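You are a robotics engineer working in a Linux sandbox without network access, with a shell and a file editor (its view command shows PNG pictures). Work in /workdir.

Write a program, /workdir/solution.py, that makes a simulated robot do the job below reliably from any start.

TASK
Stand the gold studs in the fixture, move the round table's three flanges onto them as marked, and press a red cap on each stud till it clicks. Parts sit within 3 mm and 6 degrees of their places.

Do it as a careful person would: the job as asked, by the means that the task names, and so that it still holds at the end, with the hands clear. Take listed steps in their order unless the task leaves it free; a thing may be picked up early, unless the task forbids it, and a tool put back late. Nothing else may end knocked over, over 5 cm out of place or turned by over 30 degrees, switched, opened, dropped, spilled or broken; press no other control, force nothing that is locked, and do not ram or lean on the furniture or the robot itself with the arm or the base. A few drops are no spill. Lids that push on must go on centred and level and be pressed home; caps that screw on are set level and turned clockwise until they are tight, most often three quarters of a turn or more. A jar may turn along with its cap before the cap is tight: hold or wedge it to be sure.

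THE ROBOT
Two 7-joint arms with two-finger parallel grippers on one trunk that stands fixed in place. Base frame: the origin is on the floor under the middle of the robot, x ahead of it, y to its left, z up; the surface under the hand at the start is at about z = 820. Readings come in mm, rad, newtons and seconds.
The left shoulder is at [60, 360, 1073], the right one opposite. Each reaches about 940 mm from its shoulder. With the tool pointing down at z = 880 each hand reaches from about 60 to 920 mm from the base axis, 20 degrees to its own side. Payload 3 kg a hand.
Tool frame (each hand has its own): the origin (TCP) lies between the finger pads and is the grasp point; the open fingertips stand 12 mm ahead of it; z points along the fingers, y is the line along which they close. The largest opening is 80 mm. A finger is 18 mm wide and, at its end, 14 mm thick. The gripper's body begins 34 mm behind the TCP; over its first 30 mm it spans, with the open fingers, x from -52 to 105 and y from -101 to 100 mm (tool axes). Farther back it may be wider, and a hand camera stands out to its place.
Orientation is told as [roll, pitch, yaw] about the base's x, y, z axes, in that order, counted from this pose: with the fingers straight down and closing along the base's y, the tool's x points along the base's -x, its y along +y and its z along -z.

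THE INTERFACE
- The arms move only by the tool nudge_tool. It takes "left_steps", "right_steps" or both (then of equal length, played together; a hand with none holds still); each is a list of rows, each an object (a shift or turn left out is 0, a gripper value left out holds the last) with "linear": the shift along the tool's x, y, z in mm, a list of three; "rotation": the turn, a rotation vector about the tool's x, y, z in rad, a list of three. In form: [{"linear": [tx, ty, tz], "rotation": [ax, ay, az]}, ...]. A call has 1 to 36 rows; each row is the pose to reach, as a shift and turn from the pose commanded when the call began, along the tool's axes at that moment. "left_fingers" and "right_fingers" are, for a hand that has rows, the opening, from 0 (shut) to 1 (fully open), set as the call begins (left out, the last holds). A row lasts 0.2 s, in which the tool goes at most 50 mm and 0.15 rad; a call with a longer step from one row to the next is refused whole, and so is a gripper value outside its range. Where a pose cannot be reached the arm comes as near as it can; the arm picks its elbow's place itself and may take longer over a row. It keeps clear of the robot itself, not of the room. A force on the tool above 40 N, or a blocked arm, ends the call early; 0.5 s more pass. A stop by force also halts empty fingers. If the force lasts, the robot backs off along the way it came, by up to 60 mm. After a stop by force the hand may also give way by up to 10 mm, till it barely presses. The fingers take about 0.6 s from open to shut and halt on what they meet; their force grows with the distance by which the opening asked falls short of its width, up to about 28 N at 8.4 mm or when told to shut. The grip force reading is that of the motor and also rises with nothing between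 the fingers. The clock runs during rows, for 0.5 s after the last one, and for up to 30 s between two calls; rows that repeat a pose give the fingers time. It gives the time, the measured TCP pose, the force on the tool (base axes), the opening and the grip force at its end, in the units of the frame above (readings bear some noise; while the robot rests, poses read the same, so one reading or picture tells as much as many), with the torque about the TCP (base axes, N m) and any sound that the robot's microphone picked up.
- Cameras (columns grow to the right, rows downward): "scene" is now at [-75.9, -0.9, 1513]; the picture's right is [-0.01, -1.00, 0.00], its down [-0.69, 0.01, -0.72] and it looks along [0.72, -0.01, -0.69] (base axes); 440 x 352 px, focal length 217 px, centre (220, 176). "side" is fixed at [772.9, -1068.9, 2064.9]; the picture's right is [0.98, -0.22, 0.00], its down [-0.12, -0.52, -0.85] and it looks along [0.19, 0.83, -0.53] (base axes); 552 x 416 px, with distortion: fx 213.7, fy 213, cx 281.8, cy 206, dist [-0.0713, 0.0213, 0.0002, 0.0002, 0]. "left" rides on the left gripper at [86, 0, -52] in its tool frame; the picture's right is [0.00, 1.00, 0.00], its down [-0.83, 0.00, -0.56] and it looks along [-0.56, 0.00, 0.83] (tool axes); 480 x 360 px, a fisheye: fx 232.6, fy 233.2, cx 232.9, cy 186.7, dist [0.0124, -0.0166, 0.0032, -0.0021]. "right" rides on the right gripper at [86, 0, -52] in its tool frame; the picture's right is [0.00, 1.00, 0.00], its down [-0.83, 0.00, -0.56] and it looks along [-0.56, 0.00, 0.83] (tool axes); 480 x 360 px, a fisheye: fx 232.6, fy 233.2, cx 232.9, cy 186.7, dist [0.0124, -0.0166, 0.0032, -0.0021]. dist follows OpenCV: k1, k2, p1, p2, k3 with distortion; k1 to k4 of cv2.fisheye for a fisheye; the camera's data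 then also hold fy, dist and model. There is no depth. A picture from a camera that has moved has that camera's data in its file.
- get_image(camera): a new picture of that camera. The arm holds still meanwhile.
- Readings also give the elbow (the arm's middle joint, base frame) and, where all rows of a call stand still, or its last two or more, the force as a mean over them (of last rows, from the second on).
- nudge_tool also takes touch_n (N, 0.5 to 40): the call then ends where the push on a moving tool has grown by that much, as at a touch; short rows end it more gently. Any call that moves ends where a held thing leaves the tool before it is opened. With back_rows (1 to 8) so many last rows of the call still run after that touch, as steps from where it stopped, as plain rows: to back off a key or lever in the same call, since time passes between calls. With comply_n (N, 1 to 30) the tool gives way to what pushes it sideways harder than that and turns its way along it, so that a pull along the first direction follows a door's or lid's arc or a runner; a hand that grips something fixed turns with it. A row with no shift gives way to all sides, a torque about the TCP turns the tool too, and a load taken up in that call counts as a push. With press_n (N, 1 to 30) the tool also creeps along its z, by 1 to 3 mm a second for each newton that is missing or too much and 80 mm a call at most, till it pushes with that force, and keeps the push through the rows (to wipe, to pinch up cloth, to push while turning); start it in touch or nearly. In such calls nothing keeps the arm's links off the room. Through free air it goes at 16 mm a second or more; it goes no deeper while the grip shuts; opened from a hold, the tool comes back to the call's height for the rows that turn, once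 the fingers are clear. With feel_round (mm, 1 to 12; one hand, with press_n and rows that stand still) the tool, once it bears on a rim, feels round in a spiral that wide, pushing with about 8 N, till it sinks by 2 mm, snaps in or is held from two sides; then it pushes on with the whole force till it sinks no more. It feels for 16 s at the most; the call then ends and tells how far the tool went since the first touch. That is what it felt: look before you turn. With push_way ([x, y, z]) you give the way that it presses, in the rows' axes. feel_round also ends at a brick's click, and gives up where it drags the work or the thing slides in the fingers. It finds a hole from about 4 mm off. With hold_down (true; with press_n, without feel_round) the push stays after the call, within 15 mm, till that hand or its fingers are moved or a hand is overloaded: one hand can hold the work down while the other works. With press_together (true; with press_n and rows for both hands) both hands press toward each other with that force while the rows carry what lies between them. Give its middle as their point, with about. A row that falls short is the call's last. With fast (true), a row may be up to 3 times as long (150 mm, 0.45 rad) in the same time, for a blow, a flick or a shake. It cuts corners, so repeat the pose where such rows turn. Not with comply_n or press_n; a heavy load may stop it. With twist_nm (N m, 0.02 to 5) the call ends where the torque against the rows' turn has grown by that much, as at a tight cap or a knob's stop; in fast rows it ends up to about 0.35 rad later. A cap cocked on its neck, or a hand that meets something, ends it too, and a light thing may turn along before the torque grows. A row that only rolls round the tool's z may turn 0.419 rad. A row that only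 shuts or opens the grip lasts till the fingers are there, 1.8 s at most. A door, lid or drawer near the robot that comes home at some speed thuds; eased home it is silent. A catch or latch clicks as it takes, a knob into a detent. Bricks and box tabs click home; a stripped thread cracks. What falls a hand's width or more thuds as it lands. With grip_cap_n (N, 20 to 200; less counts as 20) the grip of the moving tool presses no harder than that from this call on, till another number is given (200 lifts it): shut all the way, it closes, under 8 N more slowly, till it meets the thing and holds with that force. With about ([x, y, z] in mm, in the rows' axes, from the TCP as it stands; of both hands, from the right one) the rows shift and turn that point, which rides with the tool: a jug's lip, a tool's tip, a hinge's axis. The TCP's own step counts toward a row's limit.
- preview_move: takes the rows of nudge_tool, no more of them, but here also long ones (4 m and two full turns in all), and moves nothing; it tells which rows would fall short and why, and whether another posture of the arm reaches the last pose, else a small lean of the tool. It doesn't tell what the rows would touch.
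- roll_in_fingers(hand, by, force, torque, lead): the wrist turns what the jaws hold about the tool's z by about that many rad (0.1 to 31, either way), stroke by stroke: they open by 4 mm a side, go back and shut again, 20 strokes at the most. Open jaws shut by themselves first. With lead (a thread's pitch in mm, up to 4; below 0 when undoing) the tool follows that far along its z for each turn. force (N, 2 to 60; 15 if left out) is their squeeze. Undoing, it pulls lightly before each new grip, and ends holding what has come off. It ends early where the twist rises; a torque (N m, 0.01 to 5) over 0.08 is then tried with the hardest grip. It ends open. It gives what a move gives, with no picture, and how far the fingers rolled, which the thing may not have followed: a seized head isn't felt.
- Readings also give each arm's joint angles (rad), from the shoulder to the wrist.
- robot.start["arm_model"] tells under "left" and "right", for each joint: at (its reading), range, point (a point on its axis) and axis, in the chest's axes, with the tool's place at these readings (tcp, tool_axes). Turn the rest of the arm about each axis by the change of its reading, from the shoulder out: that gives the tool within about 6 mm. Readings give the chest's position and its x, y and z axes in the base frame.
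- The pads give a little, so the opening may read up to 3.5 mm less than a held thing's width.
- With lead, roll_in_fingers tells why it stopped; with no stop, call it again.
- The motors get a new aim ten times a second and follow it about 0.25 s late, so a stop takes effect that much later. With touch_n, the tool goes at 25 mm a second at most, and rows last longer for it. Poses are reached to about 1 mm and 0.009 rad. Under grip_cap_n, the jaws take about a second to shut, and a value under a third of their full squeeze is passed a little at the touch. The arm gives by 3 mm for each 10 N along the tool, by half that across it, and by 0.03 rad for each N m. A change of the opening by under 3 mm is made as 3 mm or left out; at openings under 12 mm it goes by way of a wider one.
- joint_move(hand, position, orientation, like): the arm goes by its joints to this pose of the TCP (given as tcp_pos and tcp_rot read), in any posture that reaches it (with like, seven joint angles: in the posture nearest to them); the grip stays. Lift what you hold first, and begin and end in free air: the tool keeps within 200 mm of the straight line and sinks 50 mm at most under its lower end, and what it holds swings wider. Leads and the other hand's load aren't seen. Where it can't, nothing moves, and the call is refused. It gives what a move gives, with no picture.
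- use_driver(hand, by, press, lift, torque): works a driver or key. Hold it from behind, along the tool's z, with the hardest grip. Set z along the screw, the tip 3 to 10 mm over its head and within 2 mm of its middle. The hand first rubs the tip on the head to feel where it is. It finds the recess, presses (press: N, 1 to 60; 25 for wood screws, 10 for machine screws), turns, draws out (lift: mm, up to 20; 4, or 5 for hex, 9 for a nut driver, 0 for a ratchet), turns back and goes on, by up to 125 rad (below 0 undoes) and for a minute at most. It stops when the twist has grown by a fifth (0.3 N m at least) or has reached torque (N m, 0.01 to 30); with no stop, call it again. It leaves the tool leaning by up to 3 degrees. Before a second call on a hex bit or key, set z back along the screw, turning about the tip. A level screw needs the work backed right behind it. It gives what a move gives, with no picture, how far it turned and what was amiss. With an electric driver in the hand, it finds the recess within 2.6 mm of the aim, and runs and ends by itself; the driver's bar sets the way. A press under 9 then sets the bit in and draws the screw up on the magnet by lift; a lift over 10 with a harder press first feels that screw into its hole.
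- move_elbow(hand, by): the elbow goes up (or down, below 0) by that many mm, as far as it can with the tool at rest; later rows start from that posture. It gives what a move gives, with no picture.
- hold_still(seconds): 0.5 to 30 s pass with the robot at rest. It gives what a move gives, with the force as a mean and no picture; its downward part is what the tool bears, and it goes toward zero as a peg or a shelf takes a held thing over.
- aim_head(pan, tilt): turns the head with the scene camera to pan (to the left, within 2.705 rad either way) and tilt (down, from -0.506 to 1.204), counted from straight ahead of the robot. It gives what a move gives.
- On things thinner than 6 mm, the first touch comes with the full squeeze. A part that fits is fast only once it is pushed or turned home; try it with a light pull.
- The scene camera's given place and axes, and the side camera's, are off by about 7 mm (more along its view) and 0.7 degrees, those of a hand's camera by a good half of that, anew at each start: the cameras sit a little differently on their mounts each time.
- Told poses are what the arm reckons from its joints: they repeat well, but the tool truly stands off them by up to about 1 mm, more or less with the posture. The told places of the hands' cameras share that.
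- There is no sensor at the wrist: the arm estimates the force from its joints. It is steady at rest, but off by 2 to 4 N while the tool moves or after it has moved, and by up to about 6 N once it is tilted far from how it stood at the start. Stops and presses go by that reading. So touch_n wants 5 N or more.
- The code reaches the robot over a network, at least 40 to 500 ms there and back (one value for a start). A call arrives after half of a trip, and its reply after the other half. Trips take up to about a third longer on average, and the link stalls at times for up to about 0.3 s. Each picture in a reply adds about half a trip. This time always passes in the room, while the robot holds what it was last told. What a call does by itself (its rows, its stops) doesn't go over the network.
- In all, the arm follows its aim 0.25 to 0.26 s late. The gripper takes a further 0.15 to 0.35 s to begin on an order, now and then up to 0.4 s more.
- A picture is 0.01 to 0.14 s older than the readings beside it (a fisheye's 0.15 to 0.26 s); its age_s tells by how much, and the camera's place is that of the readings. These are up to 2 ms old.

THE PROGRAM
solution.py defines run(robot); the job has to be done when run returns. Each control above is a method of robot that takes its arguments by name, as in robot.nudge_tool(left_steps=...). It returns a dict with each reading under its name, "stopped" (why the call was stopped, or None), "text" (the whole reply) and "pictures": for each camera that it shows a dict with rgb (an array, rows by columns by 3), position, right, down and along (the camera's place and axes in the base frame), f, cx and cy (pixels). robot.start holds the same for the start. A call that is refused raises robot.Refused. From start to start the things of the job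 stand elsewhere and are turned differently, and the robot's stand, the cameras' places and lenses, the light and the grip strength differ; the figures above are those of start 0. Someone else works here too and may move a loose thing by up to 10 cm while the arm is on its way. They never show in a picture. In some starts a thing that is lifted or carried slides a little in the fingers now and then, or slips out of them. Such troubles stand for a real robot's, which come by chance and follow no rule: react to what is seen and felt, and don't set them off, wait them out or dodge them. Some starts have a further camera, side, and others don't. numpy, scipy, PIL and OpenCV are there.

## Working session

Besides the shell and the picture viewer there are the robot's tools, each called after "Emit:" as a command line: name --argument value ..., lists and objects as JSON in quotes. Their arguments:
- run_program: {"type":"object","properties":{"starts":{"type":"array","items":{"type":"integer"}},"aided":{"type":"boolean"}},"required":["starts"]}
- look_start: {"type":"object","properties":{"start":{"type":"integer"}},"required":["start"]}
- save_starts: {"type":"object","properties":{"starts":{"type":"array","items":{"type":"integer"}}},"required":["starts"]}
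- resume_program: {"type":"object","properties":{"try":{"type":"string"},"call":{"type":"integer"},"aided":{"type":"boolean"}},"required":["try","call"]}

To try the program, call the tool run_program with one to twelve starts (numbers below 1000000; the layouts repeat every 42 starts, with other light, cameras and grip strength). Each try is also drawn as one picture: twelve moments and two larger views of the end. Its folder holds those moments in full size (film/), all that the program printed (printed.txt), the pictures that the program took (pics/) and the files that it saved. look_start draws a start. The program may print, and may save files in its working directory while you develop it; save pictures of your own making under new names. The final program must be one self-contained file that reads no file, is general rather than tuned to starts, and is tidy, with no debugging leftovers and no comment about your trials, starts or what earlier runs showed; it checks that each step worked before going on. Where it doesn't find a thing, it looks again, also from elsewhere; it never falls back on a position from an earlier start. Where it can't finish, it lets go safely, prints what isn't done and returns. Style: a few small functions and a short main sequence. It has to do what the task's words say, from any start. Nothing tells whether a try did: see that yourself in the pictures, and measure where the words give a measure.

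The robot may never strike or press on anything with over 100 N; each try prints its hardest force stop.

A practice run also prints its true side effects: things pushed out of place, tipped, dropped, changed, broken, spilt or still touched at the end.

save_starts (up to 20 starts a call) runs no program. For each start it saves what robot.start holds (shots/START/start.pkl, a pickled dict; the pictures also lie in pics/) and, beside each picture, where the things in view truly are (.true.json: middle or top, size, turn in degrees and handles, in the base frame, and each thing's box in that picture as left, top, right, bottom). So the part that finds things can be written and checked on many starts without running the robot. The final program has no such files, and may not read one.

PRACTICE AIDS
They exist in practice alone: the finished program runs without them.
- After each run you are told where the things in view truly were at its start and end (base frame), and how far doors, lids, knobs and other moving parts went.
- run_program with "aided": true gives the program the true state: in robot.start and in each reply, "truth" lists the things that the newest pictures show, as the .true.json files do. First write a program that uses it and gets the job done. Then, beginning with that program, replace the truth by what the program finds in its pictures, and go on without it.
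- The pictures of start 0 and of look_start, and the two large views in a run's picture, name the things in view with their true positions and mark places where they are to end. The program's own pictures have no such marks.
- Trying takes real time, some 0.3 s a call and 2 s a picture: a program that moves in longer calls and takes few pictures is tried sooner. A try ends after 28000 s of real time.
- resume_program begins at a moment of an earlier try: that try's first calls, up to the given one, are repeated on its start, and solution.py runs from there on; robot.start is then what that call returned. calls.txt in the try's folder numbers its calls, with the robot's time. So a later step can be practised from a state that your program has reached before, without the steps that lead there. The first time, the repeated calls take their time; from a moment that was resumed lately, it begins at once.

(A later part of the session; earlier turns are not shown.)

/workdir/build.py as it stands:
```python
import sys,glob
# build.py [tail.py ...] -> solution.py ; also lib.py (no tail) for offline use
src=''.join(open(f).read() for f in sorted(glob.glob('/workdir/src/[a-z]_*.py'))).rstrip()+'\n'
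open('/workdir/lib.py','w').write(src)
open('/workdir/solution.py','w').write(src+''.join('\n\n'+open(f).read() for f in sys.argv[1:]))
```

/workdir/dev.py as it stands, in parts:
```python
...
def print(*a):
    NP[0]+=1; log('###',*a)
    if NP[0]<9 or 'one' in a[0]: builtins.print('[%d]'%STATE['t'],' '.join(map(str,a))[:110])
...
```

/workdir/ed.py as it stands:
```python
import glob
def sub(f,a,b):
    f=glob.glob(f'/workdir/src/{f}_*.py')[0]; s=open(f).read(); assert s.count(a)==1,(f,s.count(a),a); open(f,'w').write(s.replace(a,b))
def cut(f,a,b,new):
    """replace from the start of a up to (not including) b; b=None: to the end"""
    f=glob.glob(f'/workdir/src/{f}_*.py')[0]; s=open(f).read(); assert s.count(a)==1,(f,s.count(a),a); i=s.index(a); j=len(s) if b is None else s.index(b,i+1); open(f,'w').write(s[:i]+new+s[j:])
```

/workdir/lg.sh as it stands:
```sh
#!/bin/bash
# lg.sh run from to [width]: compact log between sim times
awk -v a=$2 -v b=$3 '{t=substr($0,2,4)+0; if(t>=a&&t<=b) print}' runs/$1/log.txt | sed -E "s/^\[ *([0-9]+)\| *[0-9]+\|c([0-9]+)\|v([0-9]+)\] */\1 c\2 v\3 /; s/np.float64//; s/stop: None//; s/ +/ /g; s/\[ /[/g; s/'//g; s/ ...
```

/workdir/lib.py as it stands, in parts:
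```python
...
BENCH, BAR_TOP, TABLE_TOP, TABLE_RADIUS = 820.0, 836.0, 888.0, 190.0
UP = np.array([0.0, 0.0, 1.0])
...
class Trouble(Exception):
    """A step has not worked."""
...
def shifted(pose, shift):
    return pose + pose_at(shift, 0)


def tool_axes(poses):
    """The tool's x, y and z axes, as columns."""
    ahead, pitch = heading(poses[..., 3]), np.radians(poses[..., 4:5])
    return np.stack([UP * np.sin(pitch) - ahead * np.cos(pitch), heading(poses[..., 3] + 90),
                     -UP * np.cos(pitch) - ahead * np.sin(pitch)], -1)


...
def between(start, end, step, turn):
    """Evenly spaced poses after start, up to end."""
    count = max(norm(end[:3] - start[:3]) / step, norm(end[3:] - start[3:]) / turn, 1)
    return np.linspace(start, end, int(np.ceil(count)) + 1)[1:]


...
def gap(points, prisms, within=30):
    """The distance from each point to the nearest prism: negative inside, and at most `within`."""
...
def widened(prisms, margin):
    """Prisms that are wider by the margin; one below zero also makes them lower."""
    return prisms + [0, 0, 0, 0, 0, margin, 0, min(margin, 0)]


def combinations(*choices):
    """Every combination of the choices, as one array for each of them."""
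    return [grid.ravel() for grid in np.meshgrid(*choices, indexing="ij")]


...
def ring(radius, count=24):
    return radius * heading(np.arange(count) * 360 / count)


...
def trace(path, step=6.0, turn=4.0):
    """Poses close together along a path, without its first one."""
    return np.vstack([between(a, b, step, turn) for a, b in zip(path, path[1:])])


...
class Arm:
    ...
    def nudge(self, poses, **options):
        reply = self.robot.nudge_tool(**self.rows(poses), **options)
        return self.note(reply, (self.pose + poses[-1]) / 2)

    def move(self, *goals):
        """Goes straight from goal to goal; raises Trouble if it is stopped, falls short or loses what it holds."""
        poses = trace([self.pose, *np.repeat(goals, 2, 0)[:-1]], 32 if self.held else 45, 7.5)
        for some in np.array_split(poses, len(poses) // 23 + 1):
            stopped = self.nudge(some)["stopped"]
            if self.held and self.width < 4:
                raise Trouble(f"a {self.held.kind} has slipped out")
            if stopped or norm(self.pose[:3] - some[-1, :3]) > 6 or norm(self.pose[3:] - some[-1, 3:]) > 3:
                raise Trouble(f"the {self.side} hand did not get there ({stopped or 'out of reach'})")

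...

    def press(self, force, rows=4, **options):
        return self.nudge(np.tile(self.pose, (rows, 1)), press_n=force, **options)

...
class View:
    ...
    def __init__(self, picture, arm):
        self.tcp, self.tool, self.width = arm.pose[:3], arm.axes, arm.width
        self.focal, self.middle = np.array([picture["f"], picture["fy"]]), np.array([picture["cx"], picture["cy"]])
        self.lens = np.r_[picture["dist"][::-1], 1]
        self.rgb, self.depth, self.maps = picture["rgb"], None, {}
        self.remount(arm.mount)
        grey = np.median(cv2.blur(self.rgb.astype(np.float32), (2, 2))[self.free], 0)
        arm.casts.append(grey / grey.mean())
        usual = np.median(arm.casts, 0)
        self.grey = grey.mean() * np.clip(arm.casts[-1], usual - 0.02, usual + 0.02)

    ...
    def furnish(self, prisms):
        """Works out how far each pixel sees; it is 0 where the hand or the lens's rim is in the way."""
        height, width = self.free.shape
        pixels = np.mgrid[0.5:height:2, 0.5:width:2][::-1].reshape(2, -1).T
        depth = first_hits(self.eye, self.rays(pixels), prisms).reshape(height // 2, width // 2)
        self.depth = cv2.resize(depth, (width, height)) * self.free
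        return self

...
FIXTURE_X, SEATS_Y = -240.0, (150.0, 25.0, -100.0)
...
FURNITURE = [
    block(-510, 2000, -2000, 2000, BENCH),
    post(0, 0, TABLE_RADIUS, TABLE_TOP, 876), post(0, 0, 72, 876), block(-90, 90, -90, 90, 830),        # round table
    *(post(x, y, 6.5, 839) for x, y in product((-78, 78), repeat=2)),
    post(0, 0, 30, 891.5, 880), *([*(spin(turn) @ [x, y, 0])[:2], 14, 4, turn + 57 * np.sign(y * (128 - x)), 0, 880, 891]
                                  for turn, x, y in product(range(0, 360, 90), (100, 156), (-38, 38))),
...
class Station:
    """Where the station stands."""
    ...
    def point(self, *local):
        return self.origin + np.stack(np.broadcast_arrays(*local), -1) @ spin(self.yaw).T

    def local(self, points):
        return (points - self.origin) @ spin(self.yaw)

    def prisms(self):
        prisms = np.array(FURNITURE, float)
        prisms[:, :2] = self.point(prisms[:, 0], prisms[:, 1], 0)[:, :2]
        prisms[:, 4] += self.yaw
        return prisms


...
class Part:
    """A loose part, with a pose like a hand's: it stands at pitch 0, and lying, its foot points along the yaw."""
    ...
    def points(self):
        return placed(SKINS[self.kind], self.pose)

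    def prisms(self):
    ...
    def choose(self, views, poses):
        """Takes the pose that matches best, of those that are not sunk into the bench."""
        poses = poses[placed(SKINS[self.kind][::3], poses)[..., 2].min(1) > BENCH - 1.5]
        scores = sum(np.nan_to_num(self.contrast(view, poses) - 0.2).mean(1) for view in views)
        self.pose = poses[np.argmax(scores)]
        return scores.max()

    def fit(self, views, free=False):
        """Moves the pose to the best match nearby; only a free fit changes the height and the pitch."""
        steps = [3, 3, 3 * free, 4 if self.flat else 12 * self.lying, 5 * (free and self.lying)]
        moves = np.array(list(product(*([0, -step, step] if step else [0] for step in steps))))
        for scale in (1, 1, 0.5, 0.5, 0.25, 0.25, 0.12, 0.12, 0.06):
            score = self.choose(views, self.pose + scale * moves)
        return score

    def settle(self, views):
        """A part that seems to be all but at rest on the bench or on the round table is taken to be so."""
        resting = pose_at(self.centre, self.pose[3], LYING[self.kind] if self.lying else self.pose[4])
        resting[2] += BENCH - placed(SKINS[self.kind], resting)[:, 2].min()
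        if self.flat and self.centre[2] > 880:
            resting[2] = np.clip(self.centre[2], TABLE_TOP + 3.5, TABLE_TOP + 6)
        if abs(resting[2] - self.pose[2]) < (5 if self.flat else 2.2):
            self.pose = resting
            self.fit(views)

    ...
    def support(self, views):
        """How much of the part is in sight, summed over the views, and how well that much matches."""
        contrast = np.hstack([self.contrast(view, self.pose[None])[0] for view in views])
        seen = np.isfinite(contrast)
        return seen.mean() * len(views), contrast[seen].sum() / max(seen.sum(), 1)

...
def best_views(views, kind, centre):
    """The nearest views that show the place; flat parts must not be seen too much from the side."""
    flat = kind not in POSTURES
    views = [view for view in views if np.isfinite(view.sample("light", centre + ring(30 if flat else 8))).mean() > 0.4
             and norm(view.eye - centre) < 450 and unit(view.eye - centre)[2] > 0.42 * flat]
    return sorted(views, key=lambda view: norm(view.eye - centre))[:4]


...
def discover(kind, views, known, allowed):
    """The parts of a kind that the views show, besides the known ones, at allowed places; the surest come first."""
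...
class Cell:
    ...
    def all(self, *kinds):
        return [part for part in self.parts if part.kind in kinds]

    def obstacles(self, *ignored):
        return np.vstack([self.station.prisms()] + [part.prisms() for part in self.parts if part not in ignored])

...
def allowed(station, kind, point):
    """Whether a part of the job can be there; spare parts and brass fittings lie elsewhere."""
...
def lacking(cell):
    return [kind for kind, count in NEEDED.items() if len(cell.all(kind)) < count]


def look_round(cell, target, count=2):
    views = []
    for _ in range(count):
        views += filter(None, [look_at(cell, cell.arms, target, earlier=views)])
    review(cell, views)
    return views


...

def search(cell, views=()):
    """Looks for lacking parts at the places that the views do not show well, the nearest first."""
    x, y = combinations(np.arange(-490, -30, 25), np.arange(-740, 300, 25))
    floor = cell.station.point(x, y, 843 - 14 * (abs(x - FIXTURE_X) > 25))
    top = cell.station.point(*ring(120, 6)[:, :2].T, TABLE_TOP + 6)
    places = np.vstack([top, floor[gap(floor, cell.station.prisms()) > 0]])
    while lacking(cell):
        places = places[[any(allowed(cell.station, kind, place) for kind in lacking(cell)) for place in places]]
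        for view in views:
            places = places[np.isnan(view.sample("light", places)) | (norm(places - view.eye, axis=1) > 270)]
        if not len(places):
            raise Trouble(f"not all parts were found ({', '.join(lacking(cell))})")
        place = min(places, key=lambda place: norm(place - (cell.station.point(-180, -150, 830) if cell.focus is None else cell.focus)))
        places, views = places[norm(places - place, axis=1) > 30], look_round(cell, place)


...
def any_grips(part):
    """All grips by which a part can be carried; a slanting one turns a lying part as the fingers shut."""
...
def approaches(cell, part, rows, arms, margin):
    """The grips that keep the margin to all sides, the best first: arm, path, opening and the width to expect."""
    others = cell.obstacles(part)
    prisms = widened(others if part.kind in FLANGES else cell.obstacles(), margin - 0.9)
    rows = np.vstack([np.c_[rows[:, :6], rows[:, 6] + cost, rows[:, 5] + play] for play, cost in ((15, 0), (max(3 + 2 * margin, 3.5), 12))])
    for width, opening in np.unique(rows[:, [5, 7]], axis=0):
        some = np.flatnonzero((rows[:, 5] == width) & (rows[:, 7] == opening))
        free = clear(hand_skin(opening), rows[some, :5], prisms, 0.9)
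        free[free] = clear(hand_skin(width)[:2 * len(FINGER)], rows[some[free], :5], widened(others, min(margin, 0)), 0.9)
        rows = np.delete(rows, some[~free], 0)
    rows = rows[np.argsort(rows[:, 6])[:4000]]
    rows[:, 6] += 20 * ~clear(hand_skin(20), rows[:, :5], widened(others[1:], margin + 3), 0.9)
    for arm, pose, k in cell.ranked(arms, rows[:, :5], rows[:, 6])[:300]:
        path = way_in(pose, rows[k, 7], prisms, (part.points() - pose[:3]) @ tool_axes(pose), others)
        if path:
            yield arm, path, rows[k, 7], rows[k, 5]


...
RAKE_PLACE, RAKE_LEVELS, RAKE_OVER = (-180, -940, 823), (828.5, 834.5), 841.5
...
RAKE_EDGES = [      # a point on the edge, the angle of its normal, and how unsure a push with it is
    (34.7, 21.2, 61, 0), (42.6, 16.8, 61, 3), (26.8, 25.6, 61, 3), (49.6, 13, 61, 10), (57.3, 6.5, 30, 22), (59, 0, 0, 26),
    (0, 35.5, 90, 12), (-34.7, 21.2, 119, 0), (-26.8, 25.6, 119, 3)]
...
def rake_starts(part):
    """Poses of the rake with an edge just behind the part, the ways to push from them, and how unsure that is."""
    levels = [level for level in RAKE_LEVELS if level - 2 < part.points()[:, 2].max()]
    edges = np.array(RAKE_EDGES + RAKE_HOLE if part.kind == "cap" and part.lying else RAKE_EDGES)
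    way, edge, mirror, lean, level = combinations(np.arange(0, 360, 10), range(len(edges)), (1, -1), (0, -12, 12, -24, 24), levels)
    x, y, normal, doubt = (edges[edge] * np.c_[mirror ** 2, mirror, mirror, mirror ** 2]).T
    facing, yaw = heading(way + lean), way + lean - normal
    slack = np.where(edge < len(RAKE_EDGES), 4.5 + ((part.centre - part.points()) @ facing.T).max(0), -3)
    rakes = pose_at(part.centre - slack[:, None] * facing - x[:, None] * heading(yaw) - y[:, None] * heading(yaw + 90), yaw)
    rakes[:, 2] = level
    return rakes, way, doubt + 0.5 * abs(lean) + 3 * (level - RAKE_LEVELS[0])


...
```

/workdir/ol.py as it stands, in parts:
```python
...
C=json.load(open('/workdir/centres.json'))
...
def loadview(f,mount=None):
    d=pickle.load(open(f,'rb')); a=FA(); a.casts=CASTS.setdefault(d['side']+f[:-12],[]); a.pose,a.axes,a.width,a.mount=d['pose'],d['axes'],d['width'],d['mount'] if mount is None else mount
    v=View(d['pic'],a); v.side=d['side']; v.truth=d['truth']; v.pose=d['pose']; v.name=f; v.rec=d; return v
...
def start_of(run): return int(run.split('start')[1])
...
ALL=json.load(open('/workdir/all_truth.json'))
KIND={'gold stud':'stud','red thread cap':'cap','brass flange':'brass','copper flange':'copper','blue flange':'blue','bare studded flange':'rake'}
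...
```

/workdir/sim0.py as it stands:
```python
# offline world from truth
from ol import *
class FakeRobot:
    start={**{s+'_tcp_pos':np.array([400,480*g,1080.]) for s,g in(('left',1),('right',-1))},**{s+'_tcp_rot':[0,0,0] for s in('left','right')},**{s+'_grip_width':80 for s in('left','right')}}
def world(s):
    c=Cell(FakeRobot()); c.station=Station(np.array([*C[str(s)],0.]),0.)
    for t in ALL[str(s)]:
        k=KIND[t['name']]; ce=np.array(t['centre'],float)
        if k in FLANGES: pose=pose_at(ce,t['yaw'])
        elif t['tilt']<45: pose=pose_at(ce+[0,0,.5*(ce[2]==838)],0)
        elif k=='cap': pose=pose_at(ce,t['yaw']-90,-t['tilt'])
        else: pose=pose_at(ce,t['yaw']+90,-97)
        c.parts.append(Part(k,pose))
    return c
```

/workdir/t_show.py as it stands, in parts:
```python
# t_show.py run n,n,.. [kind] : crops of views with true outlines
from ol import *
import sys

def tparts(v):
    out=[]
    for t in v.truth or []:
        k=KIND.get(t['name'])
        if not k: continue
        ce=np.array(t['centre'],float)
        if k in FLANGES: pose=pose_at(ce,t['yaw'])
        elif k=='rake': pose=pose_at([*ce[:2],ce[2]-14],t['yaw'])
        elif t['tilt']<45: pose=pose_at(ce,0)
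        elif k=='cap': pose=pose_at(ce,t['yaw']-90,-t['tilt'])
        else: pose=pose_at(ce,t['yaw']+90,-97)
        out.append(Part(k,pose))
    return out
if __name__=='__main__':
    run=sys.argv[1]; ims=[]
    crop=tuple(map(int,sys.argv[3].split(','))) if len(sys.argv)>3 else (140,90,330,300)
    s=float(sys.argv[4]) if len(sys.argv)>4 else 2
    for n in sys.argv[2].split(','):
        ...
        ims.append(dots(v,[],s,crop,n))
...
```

```bash
cd /workdir && cat t_pt.py; python t_pt.py 029_start12 90,-115,897 70
```

```text
# t_pt.py run x,y,z [half px] : crops of the nearest views round a station point
from t_show import *
import sys
run=sys.argv[1]; P=np.array(list(map(float,sys.argv[2].split(','))))
h=int(sys.argv[3]) if len(sys.argv)>3 else 50
cx=np.array(C[str(start_of(run)%42)] if isinstance(C,dict) else C[start_of(run)%42]); S=Station(np.r_[cx[:2],0],0); Q=S.point(*P)
L=[]
for f in sorted(glob.glob(f'runs/{run}/view*.pkl'))[16:]:
    v=loadview(f)
    if norm(v.eye-Q)>300: continue
    v.furnish(S.prisms())
    if np.isfinite(v.sample('light',Q[None]))[0] and all(unit(v.eye-Q)@unit(w.eye-Q)<0.98 for w in L): L.append(v)
L=sorted(L,key=lambda v:norm(v.eye-Q))[:8]; ims=[]
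for v in L:
    u,w=v.project(Q).astype(int); u=np.clip(u,h,480-h); w=np.clip(w,h,360-h)
    ims.append(dots(v,[(Q[None],(0,0,255))],360/(2*h),(u-h,w-h,u+h,w+h),v.name[-7:-4]+' %s'%S.local(v.eye).astype(int)))
sheet(ims,4)
```

View /workdir/v/m1.png

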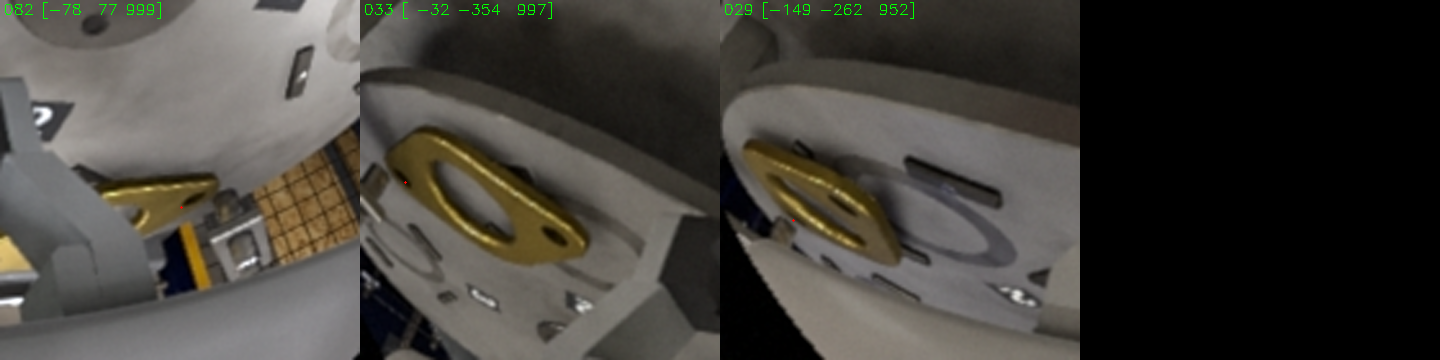

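```bash
cd /workdir && cat > t_x.py <<'E'
from sim0 import *
c=world(12); c.parts=c.all('brass'); p=c.parts[0]; print(c.station.local(p.centre),p.pose)
for d in ([0,0,0,0,0],[2.9,0.4,0,0.8,0]):
    q=Part('brass',p.pose+d); c.parts=[q]; O=c.obstacles(q)
    for dz in (0,3,6,10,20,40,80): print(dz,[(i,round(float(gap(q.points()+dz*UP,O[i:i+1]).min()),1)) for i in range(len(O)) if gap(q.points()+dz*UP,O[i:i+1]).min()<6])
    print([(o[0].side,o[1][-1],o[1][1]-o[1][2],o[2]) for o in islice(approaches(c,q,any_grips(q),c.arms,2.4),3)])
for i in range(23,30): print(i,FURNITURE[i])
E
python t_x.py; python t_show.py 029_start12 81,3,4,10
```

```text
[  52. -131.  894.] [ 767.  144.  894. -155.    0.]
0 [(1, 3.0), (22, 1.6), (24, 0.0), (26, 2.0)]
3 [(22, 3.4), (24, 3.0), (26, -1.0)]
6 [(25, 3.0), (26, -4.0)]
10 [(25, -1.0), (26, -4.5)]
20 [(25, -5.0), (26, -4.5), (28, 0.8)]
40 [(26, -4.5), (28, 0.8)]
80 [(26, -4.0), (28, 0.8)]
[('left', array([778.54, 119.26, 905.67,  25.  ,  -6.  ]), array([-33.61, -15.67,  19.72,   0.  ,   0.  ]), np.float64(32.0)), ('left', array([755.46, 168.74, 905.67,  25.  ,  -6.  ]), array([-33.61, -15.67,  19.72,   0.  ,   0.  ]), np.float64(32.0)), ('left', array([778.54, 119.26, 906.87,  25.  ,  -6.  ]), array([-33.61, -15.67,  19.72,   0.  ,   0.  ]), np.float64(32.0))]
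0 [(1, 3.0), (22, 0.8), (24, 0.0), (26, 2.0)]
3 [(22, 3.1), (24, 3.0), (26, -1.0)]
6 [(25, 3.0), (26, -4.0)]
10 [(25, -1.0), (26, -6.3)]
20 [(25, -5.0), (26, -6.3), (28, -0.3)]
40 [(26, -6.3), (28, -0.3)]
80 [(26, -4.0), (28, -0.3)]
[]
23 [np.float64(-38.00000000000003), np.float64(-156.0), 14, 4, np.int64(327), 0, 880, 891]
24 [np.float64(37.99999999999997), np.float64(-156.0), 14, 4, np.int64(213), 0, 880, 891]
25 [130, -130, 42, 11, -45, 0, 906, 917]
26 [109, -109, 0, 0, 0, 9, 899, 975]
27 [156, -156, 0, 0, 0, 25, 700, 990]
28 [135, -135, 35, 8, -45, 0, 915, 995]
29 [-241.5, 25.0, 36.5, 186.0, 0, 0, 700, 824]
```

View /workdir/v/m1.png

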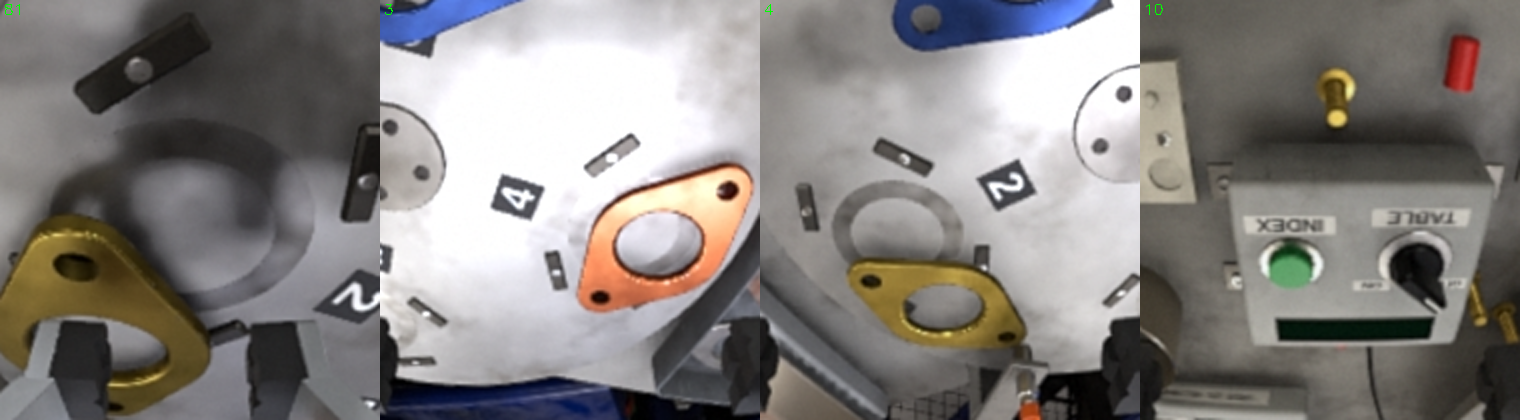

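```bash
cd /workdir && cat t_hist.py; ./lg.sh 029_start30 700 2220 400 | grep "sweep\|review\|confirm stud\|tidy stud.* 2.4" | sed -E 's/(review [0-9]+ lacking \[[a-z ,]*\]).*(stud\[-1[01][0-9][^]]*\]|stud\[-9[0-9]\.[^]]*\]).*/\1 \2/; s/sweep (left|right) .*(\[[^]]*\] \[[^]]*\]) rise.*/sweep \1 \2/' | cut -c1-150 | grep -v "review 2 lacking \[\] [a-z]*\[-[234]" | head -70
```

```text
# t_hist.py run kind x y [radius]: true history near a station place
from ol import *
import sys
run,kind,x,y=sys.argv[1:5]; R=float(sys.argv[5]) if len(sys.argv)>5 else 25; c=np.array([*C[str(start_of(run)%42)],0.]); last=None
for f in sorted(glob.glob(f'runs/{run}/view*.pkl')):
    d=pickle.load(open(f,'rb'))
    now=[(tuple(int(a) for a in np.array(t['centre'])-c),t['tilt'],t['yaw']) for t in d['truth'] or [] if KIND.get(t['name'])==kind and norm(np.array(t['centre'][:2])-c[:2]-[float(x),float(y)])<R]
    if now and now!=last: print(f[-7:-4],now); last=now
    elif now: print(f[-7:-4],end=' ')
738 c425 v60 sweep left [-197.2 -142.8 849.5 -135. 18. ] [-185. -153.1 849.5 -135. 18. ]
784 c451 v63 review 2 lacking [] stud[-108.8 -56.2 838.5 0. 0. ]
784 c451 v63 tidy stud[-211.7 -39.9 834.9 275.8 -96.3] 2.4 
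792 c457 v64 confirm stud[-219.6 -35.7 834.9 273.7 -96.3] sup 0.54 0.61 err [-7.7 1.3 3.9] tyaw -172.0 tilt 98
792 c457 v64 tidy stud[-108.9 -114.9 838.5 0. 0. ] 2.4 
792 c457 v64 tidy stud[-108.8 -56.2 838.5 0. 0. ] 2.4 
823 c468 v65 sweep right [-199.9 -75. 855.5 203. 18. ] [-195. -102.6 855.5 203. 18. ]
865 c492 v68 review 2 lacking [] stud[-102.4 -138.4 838.5 0. 0. ]
865 c492 v68 tidy stud[-210.8 -38.7 834.9 276. -96.3] 2.4 
872 c498 v69 confirm stud[-216.8 -37.2 834.9 273. -96.3] sup 0.58 0.63 err [-4.9 -0.2 3.9] tyaw -172.0 tilt 98
872 c498 v69 tidy stud[-102.4 -138.4 838.5 0. 0. ] 2.4 
872 c498 v69 tidy stud[-108.8 -56.2 838.5 0. 0. ] 2.4 
878 c503 v70 confirm stud[-219.8 -34.8 834.9 271.5 -96.3] sup 0.54 0.59 err [-7.9 2.3 3.9] tyaw -172.0 tilt 98
920 c515 v71 sweep right [-185.1 -83.4 849.5 208. 18. ] [-185. -107.4 849.5 208. 18. ]
962 c539 v74 review 2 lacking [] stud[-103.7 -152.6 844.9 0. 0. ]
962 c539 v74 tidy stud[-211.5 -39.9 834.9 275.2 -96.3] 2.4 
969 c545 v75 confirm stud[-219.6 -35.2 834.9 272.2 -96.3] sup 0.54 0.61 err [-7.7 1.9 3.9] tyaw -172.0 tilt 98
969 c545 v75 tidy stud[-103.7 -152.6 844.9 0. 0. ] 2.4 
969 c545 v75 tidy stud[-108.8 -56.2 838.5 0. 0. ] 2.4 
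1028 c567 v78 sweep right [-34.6 -245.5 855.5 210. 35. ] [-45. -239.5 855.5 210. 35. ]
1066 c592 v81 review 2 lacking [] stud[-104.5 -147.3 838.5 0. 0. ]
1066 c592 v81 tidy stud[-211.7 -38.8 834.9 275.2 -96.3] 2.4 
1075 c598 v82 confirm stud[-218.1 -35.9 834.9 273.8 -96.3] sup 0.56 0.66 err [-6.2 1.1 3.9] tyaw -172.0 tilt 98
1075 c598 v82 tidy stud[-104.5 -147.3 838.5 0. 0. ] 2.4 
1075 c598 v82 tidy stud[-108.8 -56.2 838.5 0. 0. ] 2.4 
1093 c603 v83 confirm stud[-218.7 -35.2 834.9 270.8 -96.3] sup 0.52 0.60 err [-6.8 1.9 3.9] tyaw -172.0 tilt 98
1111 c614 v84 confirm stud[-333.8 50.4 827.2 276.9 -97. ] sup 1.00 0.85 err [-0.8 0.6 0.2] tyaw -168.0 tilt 97
1111 c614 v84 tidy stud[-333.8 50.4 827.2 276.9 -97. ] 2.4 
1126 c622 v85 confirm stud[-333.4 49.5 827.2 280.6 -97. ] sup 1.00 0.91 err [-0.4 -0.3 0.2] tyaw -168.0 tilt 97
1147 c633 v86 confirm stud[-430.4 47.8 838.5 269.9 0. ] sup 1.00 0.60 err [-0.4 0.2 0.5] tyaw 167.0 tilt 0
1147 c633 v86 tidy stud[-104.5 -147.3 838.5 0. 0. ] 2.4 
1147 c633 v86 tidy stud[-108.8 -56.2 838.5 0. 0. ] 2.4 
1193 c646 v87 sweep right [-171.2 -66.2 849.5 203. 45. ] [-176.7 -81.2 849.5 203. 45. ]
1235 c670 v90 review 2 lacking [] stud[-104.8 -154.9 838.5 0. 0. ]
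1235 c670 v90 tidy stud[-104.8 -154.9 838.5 0. 0. ] 2.4 
1235 c670 v90 tidy stud[-108.8 -56.2 838.5 0. 0. ] 2.4 
1258 c677 v91 confirm stud[-104.8 -154.9 838.5 0. 0. ] sup 0.00 0.00 err [325. -203. 0.5] tyaw 167.0 tilt 0
1278 c688 v92 confirm stud[-429.8 -60. 838.5 -30.2 0. ] sup 1.00 0.79 err [0.1 0.3 0.5] tyaw 103.0 tilt 0
1278 c688 v92 tidy stud[-108.8 -56.2 838.5 0. 0. ] 2.4 
1314 c714 v96 tidy stud[-108.8 -56.2 838.5 0. 0. ] 2.4 
1352 c738 v100 sweep right [-184.6 -1.9 855.5 180. 53. ] [-201.2 -96.4 855.5 180. 53. ]
1385 c759 v103 review 2 lacking [stud] brass[-7.4 -99.4 891.5 75.5 0. ] blue[-128. 0.6 891.6 91.5 0. ] cap[-429.1 -149.3 832. 329.9 0. ] cap[-429.7 -1
1395 c767 v105 review 2 lacking [stud] brass[-7.4 -99.4 891.5 75.5 0. ] blue[-128. 0.6 891.6 91.5 0. ] cap[-429.1 -149.3 832. 329.9 0. ] cap[-430.2 4.
1406 c775 v107 review 2 lacking [] brass[-7.4 -99.4 891.5 75.5 0. ] blue[-128. 0.6 891.6 91.5 0. ] cap[-429.1 -149.3 832. 329.9 0. ] cap[-430.2 4.9 83
1406 c775 v107 tidy stud[-105.9 -50.5 829.9 56.6 -102.7] 2.4 
1443 c806 v113 tidy stud[-105.9 -50.5 829.9 56.6 -102.7] 2.4 
1471 c826 v116 sweep right [-186.1 28.8 855.5 168. 53. ] [-199.9 -50. 855.5 168. 53. ]
1519 c850 v119 review 2 lacking [] stud[-105.7 -105.7 838.5 0. 0. ]
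1519 c850 v119 tidy stud[-105.7 -105.7 838.5 0. 0. ] 2.4 
1540 c861 v120 sweep right [-185.5 -37.3 855.5 183. 45. ] [-193.8 -84.6 855.5 183. 45. ]
1582 c885 v123 review 2 lacking [] stud[-105.2 -147.5 845.1 0. 0. ]
1582 c885 v123 tidy stud[-105.2 -147.5 845.1 0. 0. ] 2.4 
1635 c909 v126 review 2 lacking [] blue[-127.4 1.7 891.6 92. 0. ] cap[-428.7 -149.1 832. 329.9 0. ] cap[-429.9 5.1 832. 240.2 0. ] cap[-430.6 116. 832
1635 c909 v126 tidy stud[-105.2 -147.5 845.1 0. 0. ] 2.4 
1685 c928 v129 sweep left [-189.3 -107.1 849.5 -140. 18. ] [-189.3 -123.1 849.5 -140. 18. ]
1733 c954 v132 review 2 lacking [] stud[-99.5 -152.7 838.5 0. 0. ]
1733 c954 v132 tidy stud[-99.5 -152.7 838.5 0. 0. ] 2.4 
1776 c965 v133 sweep right [-44.3 -235.2 855.5 212. 35. ] [-56.3 -235.2 855.5 212. 35. ]
1815 c989 v136 review 2 lacking [] stud[-99.2 -152.2 838.5 0. 0. ]
1815 c989 v136 tidy stud[-99.2 -152.2 838.5 0. 0. ] 2.4 
1864 c1000 v137 sweep right [-181.4 -86.7 849.5 200. 18. ] [-185.5 -97.9 849.5 200. 18. ]
1904 c1024 v140 review 2 lacking [] stud[-102.8 -154.7 844.8 0. 0. ]
1904 c1024 v140 tidy stud[-102.8 -154.7 844.8 0. 0. ] 2.4 
1953 c1036 v141 sweep right [-45.7 -228.4 855.5 212. 35. ] [-57.7 -228.4 855.5 212. 35. ]
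1993 c1060 v144 review 2 lacking [] stud[-102.4 -152. 838.5 0. 0. ]
1993 c1060 v144 tidy stud[-102.4 -152. 838.5 0. 0. ] 2.4 
2041 c1071 v145 sweep right [-33.4 -244.9 855.5 210. 35. ] [-43.8 -238.9 855.5 210. 35. ]
2081 c1096 v148 review 2 lacking [] stud[-106.4 -150.7 838.5 0. 0. ]
2081 c1096 v148 tidy stud[-106.4 -150.7 838.5 0. 0. ] 2.4 
2129 c1107 v149 sweep right [-37.4 -243.6 855.5 210. 35. ] [-47.8 -237.6 855.5 210. 35. ]
```

```bash
cd /workdir && python t_hist.py 029_start30 stud -105 -120 75 | cut -c1-200; python t_show.py 029_start30 72,73,134,135,138,139,142,143 0,0,480,360 0.8 4
```

```text
000 [((-115, -113, 838), 0, -178.0), ((-110, -56, 838), 0, -117.0)]
001 002 003 004 005 006 007 008 009 010 011 012 013 014 015 016 017 018 019 020 021 022 023 024 025 026 027 028 029 030 031 032 033 034 035 036 037 038 039 040 041 042 043 044 046 047 [((-115, -113, 8
048 [((-115, -113, 838), 0, -178.0), ((-110, -56, 838), 0, -117.0)]
052 057 058 059 060 [((-109, -115, 838), 0, -179.0), ((-110, -56, 838), 0, -117.0)]
061 [((-109, -115, 838), 0, -179.0)]
062 [((-109, -115, 838), 0, -179.0), ((-110, -56, 838), 0, -117.0)]
063 065 [((-103, -139, 838), 0, -176.0), ((-110, -56, 838), 0, -117.0)]
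066 [((-103, -139, 838), 0, -176.0)]
067 068 [((-103, -139, 838), 0, -176.0), ((-110, -56, 838), 0, -117.0)]
069 070 071 [((-101, -151, 838), 0, -178.0), ((-110, -56, 838), 0, -117.0)]
072 [((-101, -151, 838), 0, -178.0)]
073 074 [((-101, -151, 838), 0, -178.0), ((-110, -56, 838), 0, -117.0)]
078 [((-105, -148, 838), 0, -179.0), ((-110, -56, 838), 0, -117.0)]
079 [((-105, -148, 838), 0, -179.0)]
080 [((-105, -148, 838), 0, -179.0), ((-110, -56, 838), 0, -117.0)]
081 082 083 084 085 086 [((-105, -148, 838), 0, -179.0)]
087 [((-105, -155, 838), 0, -177.0), ((-110, -56, 838), 0, -117.0)]
088 [((-105, -155, 838), 0, -177.0)]
089 091 [((-110, -56, 838), 0, -117.0)]
094 095 096 097 098 099 100 105 106 107 108 109 110 111 112 113 114 115 116 [((-106, -106, 838), 0, -98.0)]
117 118 119 120 [((-102, -146, 838), 0, -88.0)]
121 122 123 124 125 126 127 128 129 [((-100, -153, 838), 0, -84.0)]
130 131 132 133 134 135 136 137 138 139 140 141 [((-102, -152, 838), 0, -86.0)]
142 143 144 145 [((-106, -151, 838), 0, -87.0)]
146 147 148 149 [((-109, -150, 838), 0, -89.0)]
150 151 152 
```

View /workdir/v/m1.png

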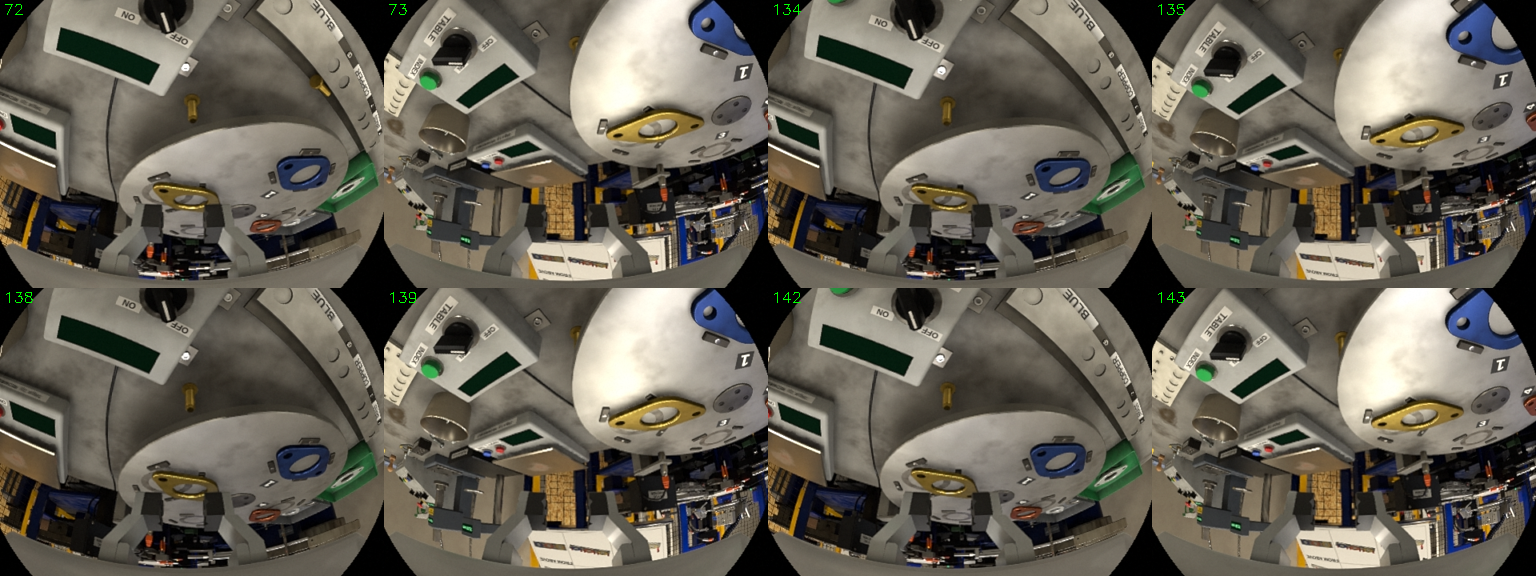

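```bash
cd /workdir && python - <<'E'
from sim0 import *
from collections import Counter
cn=Counter(); odd=[]
for s in range(42):
    c=np.array([*C[str(s)],0])
    for t in ALL[str(s)]:
        k=KIND[t['name']]
        if k in('stud','cap'):
            key=(k,int(t['centre'][2]),int(round(t['tilt']/3)*3)); cn[key]+=1
            if key[1] not in(838,827): odd.append((key,s,tuple(int(a) for a in (np.array(t['centre'])-c)[:2])))
print(sorted(cn.items()))
print(sorted(odd))
E
cat t_det.py | head -40
```

```text
[(('cap', 827, 90), 209), (('cap', 828, 84), 1), (('cap', 830, 90), 1), (('cap', 830, 105), 2), (('cap', 831, 69), 1), (('cap', 831, 90), 5), (('cap', 831, 93), 1), (('cap', 831, 111), 1), (('cap', 831, 117), 1), (('cap', 833, 105), 1), (('cap', 834, 93), 1), (('cap', 834, 96), 1), (('cap', 834, 99), 1), (('cap', 834, 102), 1), (('cap', 835, 90), 24), (('stud', 827, 96), 17), (('stud', 838, 0), 219), (('stud', 841, 0), 4), (('stud', 842, 0), 6), (('stud', 843, 0), 6)]
[(('cap', 828, 84), 34, (-228, -322)), (('cap', 830, 90), 26, (-140, -330)), (('cap', 830, 105), 2, (-83, -229)), (('cap', 830, 105), 33, (-282, -94)), (('cap', 831, 69), 35, (-256, -325)), (('cap', 831, 90), 2, (-210, -62)), (('cap', 831, 90), 10, (-271, -89)), (('cap', 831, 90), 11, (-208, -91)), (('cap', 831, 90), 20, (-271, -129)), (('cap', 831, 90), 41, (-212, -151)), (('cap', 831, 93), 0, (-212, -168)), (('cap', 831, 111), 41, (-280, -33)), (('cap', 831, 117), 15, (-275, -328)), (('cap', 833, 105), 36, (-204, -330)), (('cap', 834, 93), 24, (-226, -326)), (('cap', 834, 96), 15, (-215, -379)), (('cap', 834, 99), 15, (-211, -455)), (('cap', 834, 102), 36, (-214, -480)), (('cap', 835, 90), 1, (-267, -397)), (('cap', 835, 90), 3, (-228, -380)), (('cap', 835, 90), 3, (-224, -494)), (('cap', 835, 90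), 9, (-219, -346)), (('cap', 835, 90), 10, (-220, -341)), (('cap', 835, 90), 11, (-206, -418)), (('cap', 835, 90), 12, (-216, -482)), (('cap', 835, 90), 13, (-241, -377)), (('cap', 835, 90), 17, (-244, -367)), (('cap', 835, 90), 18, (-219, -441)), (('cap', 835, 90), 19, (-203, -393)), (('cap', 835, 90), 21, (-233, -482)), (('cap', 835, 90), 25, (-245, -339)), (('cap', 835, 90), 26, (-240, -441)), (('cap', 835, 90), 26, (-228, -338)), (('cap', 835, 90), 27, (-252, -389)), (('cap', 835, 90), 28, (-261, -472)), (('cap', 835, 90), 28, (-198, -341)), (('cap', 835, 90), 29, (-254, -450)), (('cap', 835, 90), 30, (-222, -394)), (('cap', 835, 90), 31, (-231, -364)), (('cap', 835, 90), 32, (-227, -354)), (('cap', 835, 90), 35, (-274, -450)), (('cap', 835, 90), 37, (-223, -367)), (('stud', 841, 0), 6, (-132, -326)), (('stud', 841, 0), 12, (-133, -176)), (('stud', 841, 0), 17, (-201, -326)), (('stud', 841, 0), 27, (-136, -172)), (('stud', 842, 0), 9, (-206, -23)), (('stud', 842, 0), 13, (-271, -104)), (('stud', 842, 0), 30, (-207, -61)), (('stud', 842, 0), 34, (-273, -59)), (('stud', 842, 0), 37, (-277, -101)), (('stud', 842, 0), 39, (-271, -160)), (('stud', 843, 0), 7, (-213, -460)), (('stud', 843, 0), 16, (-213, -379)), (('stud', 843, 0), 23, (-213, -406)), (('stud', 843, 0), 24, (-213, -487)), (('stud', 843, 0), 28, (-213, -379)), (('stud', 843, 0), 32, (-213, -487))]
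from ol import *
import sys
E=[];B=[]
for r in sys.argv[1:] or sorted(r.split('/')[-1] for r in glob.glob('runs/019_*')):
    V,S,info=calibrated(r); t=time.time()
    def allowed(kind,p):
        x,y,z=S.local(p)
        if kind in FLANGES: return np.hypot(x,y)<190 and z>880
        return -520<x<-40 and -720<y<260 and z<875
    parts=[]
    for k in FLANGES+('stud','cap'): parts+=discover(k,V,parts,allowed)
    home=S.point(-180,-940,823); near=best_views(V,'rake',home); near=near or V[-1:]; rk=best_part('rake',near,home+grid(30,6))
    print(r,[round(float(i[0]),2) for i in info],info[1][2].origin-S.origin,round(time.time()-t,1),'rake',len(near),S.local(rk.centre),round(rk.pose[3],1),np.round(rk.support(near),2))
    T=list(ALL[str(start_of(r))]); used=set()
    for p in parts:
        c=[(norm(np.array(t['centre'])-p.pose[:3]),i) for i,t in enumerate(T) if KIND[t['name']]==p.kind]; d,i=min(c); t=T[i]
        near=best_views(V,p.kind,p.centre); sup=np.round(p.support(near),2)
        if d>8: print('   FALSE',p.kind,S.local(p.pose[:3]),p.pose[3:],sup); continue
        used.add(i); ey=(p.pose[3]-t['yaw']-(0 if p.flat else 90)+90)%180-90 if p.flat or p.lying else 0
        e=p.pose[:3]-t['centre']; E.append([*e,ey,*sup,['stud','cap',*FLANGES].index(p.kind)])
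        if p.kind=='cap':
            right=abs(wrap(p.pose[3]-t['yaw']+90))<90
            B.append((right,sum(p.bore(v) for v in near)))
        if d>2.6 or abs(ey)>7 and p.kind!='stud' or p.lying!=(t['tilt']>45): print('   off',p.kind,S.local(p.pose[:3]),e,round(ey,1),round(p.pose[4]),t['tilt'],sup)
    for i,t in enumerate(T):
        if i not in used: print('   MISSED',t['name'],S.local(np.array(t['centre'])),t['tilt'])
E=np.array(E)
for k in range(5): print(k,E[E[:,-1]==k].mean(0),E[E[:,-1]==k].std(0),E[E[:,-1]==k].min(0)[4:6])
print('bore right',np.sort([b for r,b in B if r]),'wrong',np.sort([b for r,b in B if not r]))
```

```bash
cd /workdir && python - <<'E'
from ed import *
sub('c','''        self.depth = cv2.resize(depth, (width, height)) * self.free''','''        self.depth, self.prisms = cv2.resize(depth, (width, height)) * self.free, prisms''')
sub('c','''self.rgb, self.depth, self.maps = picture["rgb"], None, {}''','''self.rgb, self.depth, self.prisms, self.maps = picture["rgb"], None, None, {}''')
sub('e','''    def settle(self, views):
        """A part that seems to be all but at rest on the bench or on the round table is taken to be so."""
''','''    def land(self, views):
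        """Lowers a part that seems to float over the bench along a line of sight, if it matches about as well there."""
        drops = np.arange(0, 15, 0.5)
        drop = drops[np.argmin(gap(self.points() - drops[:, None, None] * UP, widened(views[0].prisms, 2), 1).min(1) > 0.2)]
        if drop > 2 and self.points()[:, 2].min() - drop < BAR_TOP - 5:
            floating, score = self.pose, self.choose(views, self.pose[None])
            sights = self.centre - [view.eye for view in views]
            self.choose(views, shifted(self.pose, drop * sights / -sights[:, 2:]))
            if self.fit(views) < 0.85 * score:
                self.pose = floating

    def settle(self, views):
        """A part that seems to be all but at rest on the bench or on the round table is taken to be so."""
        self.land(views)
''')
# way in: the load may graze in the tighter tiers
sub('h','(part.points() - pose[:3]) @ tool_axes(pose), others)','(part.points() - pose[:3]) @ tool_axes(pose), widened(others, min(margin - 2.4, 0)))')
# slip noticed at once
cut('b','    def move(self, *goals):','    def press(self','''    def check_load(self):
        if self.held and self.width < 4:
            raise Trouble(f"a {self.held.kind} has slipped out")

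    def move(self, *goals):
        """Goes straight from goal to goal; raises Trouble if it is stopped, falls short or loses what it holds."""
        poses = trace([self.pose, *np.repeat(goals, 2, 0)[:-1]], 32 if self.held else 45, 7.5)
        for some in np.array_split(poses, len(poses) // 23 + 1):
            stopped = self.nudge(some)["stopped"]
            self.check_load()
            if stopped or norm(self.pose[:3] - some[-1, :3]) > 6 or norm(self.pose[3:] - some[-1, 3:]) > 3:
                raise Trouble(f"the {self.side} hand did not get there ({stopped or 'out of reach'})")

    def feel(self, goal, step=4.0, force=7):
        """Goes slowly toward the goal, and tries again after an early touch; tells whether it was held up."""
        for _ in range(2):
            self.nudge(between(self.pose, goal, max(step, norm(goal[:3] - self.pose[:3]) / 35), 3), touch_n=force)
            self.check_load()
            if norm(goal[:3] - self.pose[:3]) < 7:
                return False
        return True

    @contextmanager
    def visit(self, goal, **options):
        """Feels its way to the goal, and in the end comes back the same way, whatever has happened."""
        start = self.pose
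        try:
            yield self.feel(goal, **options)
        finally:
            for _ in range(2):
                if not self.nudge(between(self.pose, start, 12, 5))["stopped"]:
                    break
        self.check_load()

''')
cut('g','def search(cell',None,'''def unseen(cell, place, views):
    """Whether a lacking part could be at the place without showing well in any of the views."""
    return any(allowed(cell.station, kind, place) and all(norm(view.eye - place) > 250 for view in best_views(views, kind, place))
               for kind in lacking(cell))


def search(cell, views=()):
    """Looks for lacking parts at the places that the views do not show well, the nearest first."""
    x, y = combinations(np.arange(-490, -30, 25), np.arange(-740, 300, 25))
    floor = cell.station.point(x, y, 843 - 14 * (abs(x - FIXTURE_X) > 25))
    top = cell.station.point(*ring(115, 8)[:, :2].T, TABLE_TOP + 6)
    places = np.vstack([top, floor[gap(floor, cell.station.prisms()) > 0]])
    likely = cell.station.point(-180, -150, 830) if cell.focus is None else cell.focus
    while lacking(cell):
        places = [place for place in places if unseen(cell, place, views)]
        if not places:
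            raise Trouble(f"not all parts were found ({', '.join(lacking(cell))})")
        nearest = min(places, key=lambda place: norm(place - likely))
        places, views = [place for place in places if norm(place - nearest) > 30], look_round(cell, nearest)
''')
sub('j','''    slack = np.where(edge < len(RAKE_EDGES), 4.5 + ((part.centre - part.points()) @ facing.T).max(0), -3)''','''    body = part.points()[part.points()[:, 2] > RAKE_LEVELS[0] - 4]
    slack = np.where(edge < len(RAKE_EDGES), 4.5 + ((part.centre - body) @ facing.T).max(0), -3)''')
E
python build.py dev.py; cat > t_x.py <<'E'
from ol import *
import lib
def case(run,idx,kind,P):
    S=Station(np.r_[C[str(start_of(run)%42)],0.],0)
    for f in sorted(glob.glob(f'runs/{run}/view*.pkl'))[:16]: loadview(f)
    V=[loadview(f'runs/{run}/view%03d.pkl'%i).furnish(S.prisms()) for i in idx]
    out=[]
    for on in(0,1):
        Part.land=L if on else (lambda s,v:None)
        f=discover(kind,V,[],lambda k,p:norm(S.local(p)[:2]-P)<30)
        out.append([(np.r_[S.local(p.centre),p.pose[3:]].round(1),np.round(p.support(V),2)) for p in f])
    print(idx,P,*out,sep='\n   ')
L=Part.land
case('029_start30',(72,73),'stud',(-101,-151)); case('029_start30',(121,122),'stud',(-102,-146)); case('029_start30',(138,139),'stud',(-100,-153)); case('029_start30',(61,62),'stud',(-212,-37)); case('029_start30',(66,67),'stud',(-212,-37))
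c=__import__('sim0').world(12); c.parts=c.all('brass'); p=c.parts[0]
rng=np.random.default_rng(0)
for k in range(8):
    q=Part('brass',p.pose+[*rng.uniform(-4,4,2),rng.uniform(-2,1),rng.uniform(-3,3),0]); c.parts=[q]
    print(q.pose-p.pose,next(((m,o[0].side,o[1][-1][3:],o[2]) for m in(2.4,1.4,.3,-2.2) for o in approaches(c,q,any_grips(q),c.arms,m)),None))
E
python t_x.py
```

```text
(72, 73)
   (-101, -151)
   [(array([-103.9, -152.7,  844.9,    0. ,    0. ]), array([1.35, 0.64]))]
   [(array([-101.2, -150.8,  838.5,    0. ,    0. ]), array([1.31, 0.75]))]
(121, 122)
   (-102, -146)
   [(array([-105.4, -147.5,  845.1,    0. ,    0. ]), array([1.17, 0.69]))]
   [(array([-101.6, -145.3,  838.5,    0. ,    0. ]), array([1.1 , 0.79]))]
(138, 139)
   (-100, -153)
   [(array([-103.2, -154.7,  844.8,    0. ,    0. ]), array([1.5 , 0.59]))]
   [(array([ -99.4, -152.5,  838.5,    0. ,    0. ]), array([1.33, 0.78]))]
(61, 62)
   (-212, -37)
   [(array([-211.9,  -39.5,  834.7,  275.4,  -97.3]), array([1.98, 0.73]))]
   [(array([-211.9,  -39.5,  834.7,  275.4,  -97.3]), array([1.98, 0.73]))]
(66, 67)
   (-212, -37)
   [(array([-208.2,  -49. ,  843.4,  276.3,  -97. ]), array([1.  , 0.72]))]
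   [(array([-211.6,  -34.3,  830.9,  274.8,  -97. ]), array([1.  , 0.67]))]
[ 1.1  -1.84 -1.88 -2.9   0.  ] (2.4, 'left', array([36.1, -6. ]), np.float64(32.0))
[ 2.51  3.3  -0.18  1.38  0.  ] (0.3, 'left', array([-1.62, -6.  ]), np.float64(32.0))
[ 0.35  3.48  0.45 -2.98  0.  ] (-2.2, 'left', array([22.02, -6.  ]), np.float64(32.0))
[ 2.86 -3.73  0.19 -1.95  0.  ] (-2.2, 'left', array([23.05, -6.  ]), np.float64(32.0))
[ 2.91  0.33 -1.1  -0.46  0.  ] (2.4, 'left', array([24.54, -6.  ]), np.float64(32.0))
[-3.77 -3.01  0.01  0.88  0.  ] (2.4, 'left', array([25.88, -6.  ]), np.float64(32.0))
[ 0.92 -0.93  0.99  2.89  0.  ] (-2.2, 'left', array([27.89, -6.  ]), np.float64(32.0))
[ 1.48  1.2   0.07 -0.67  0.  ] (-2.2, 'left', array([24.33, -6.  ]), np.float64(32.0))
```

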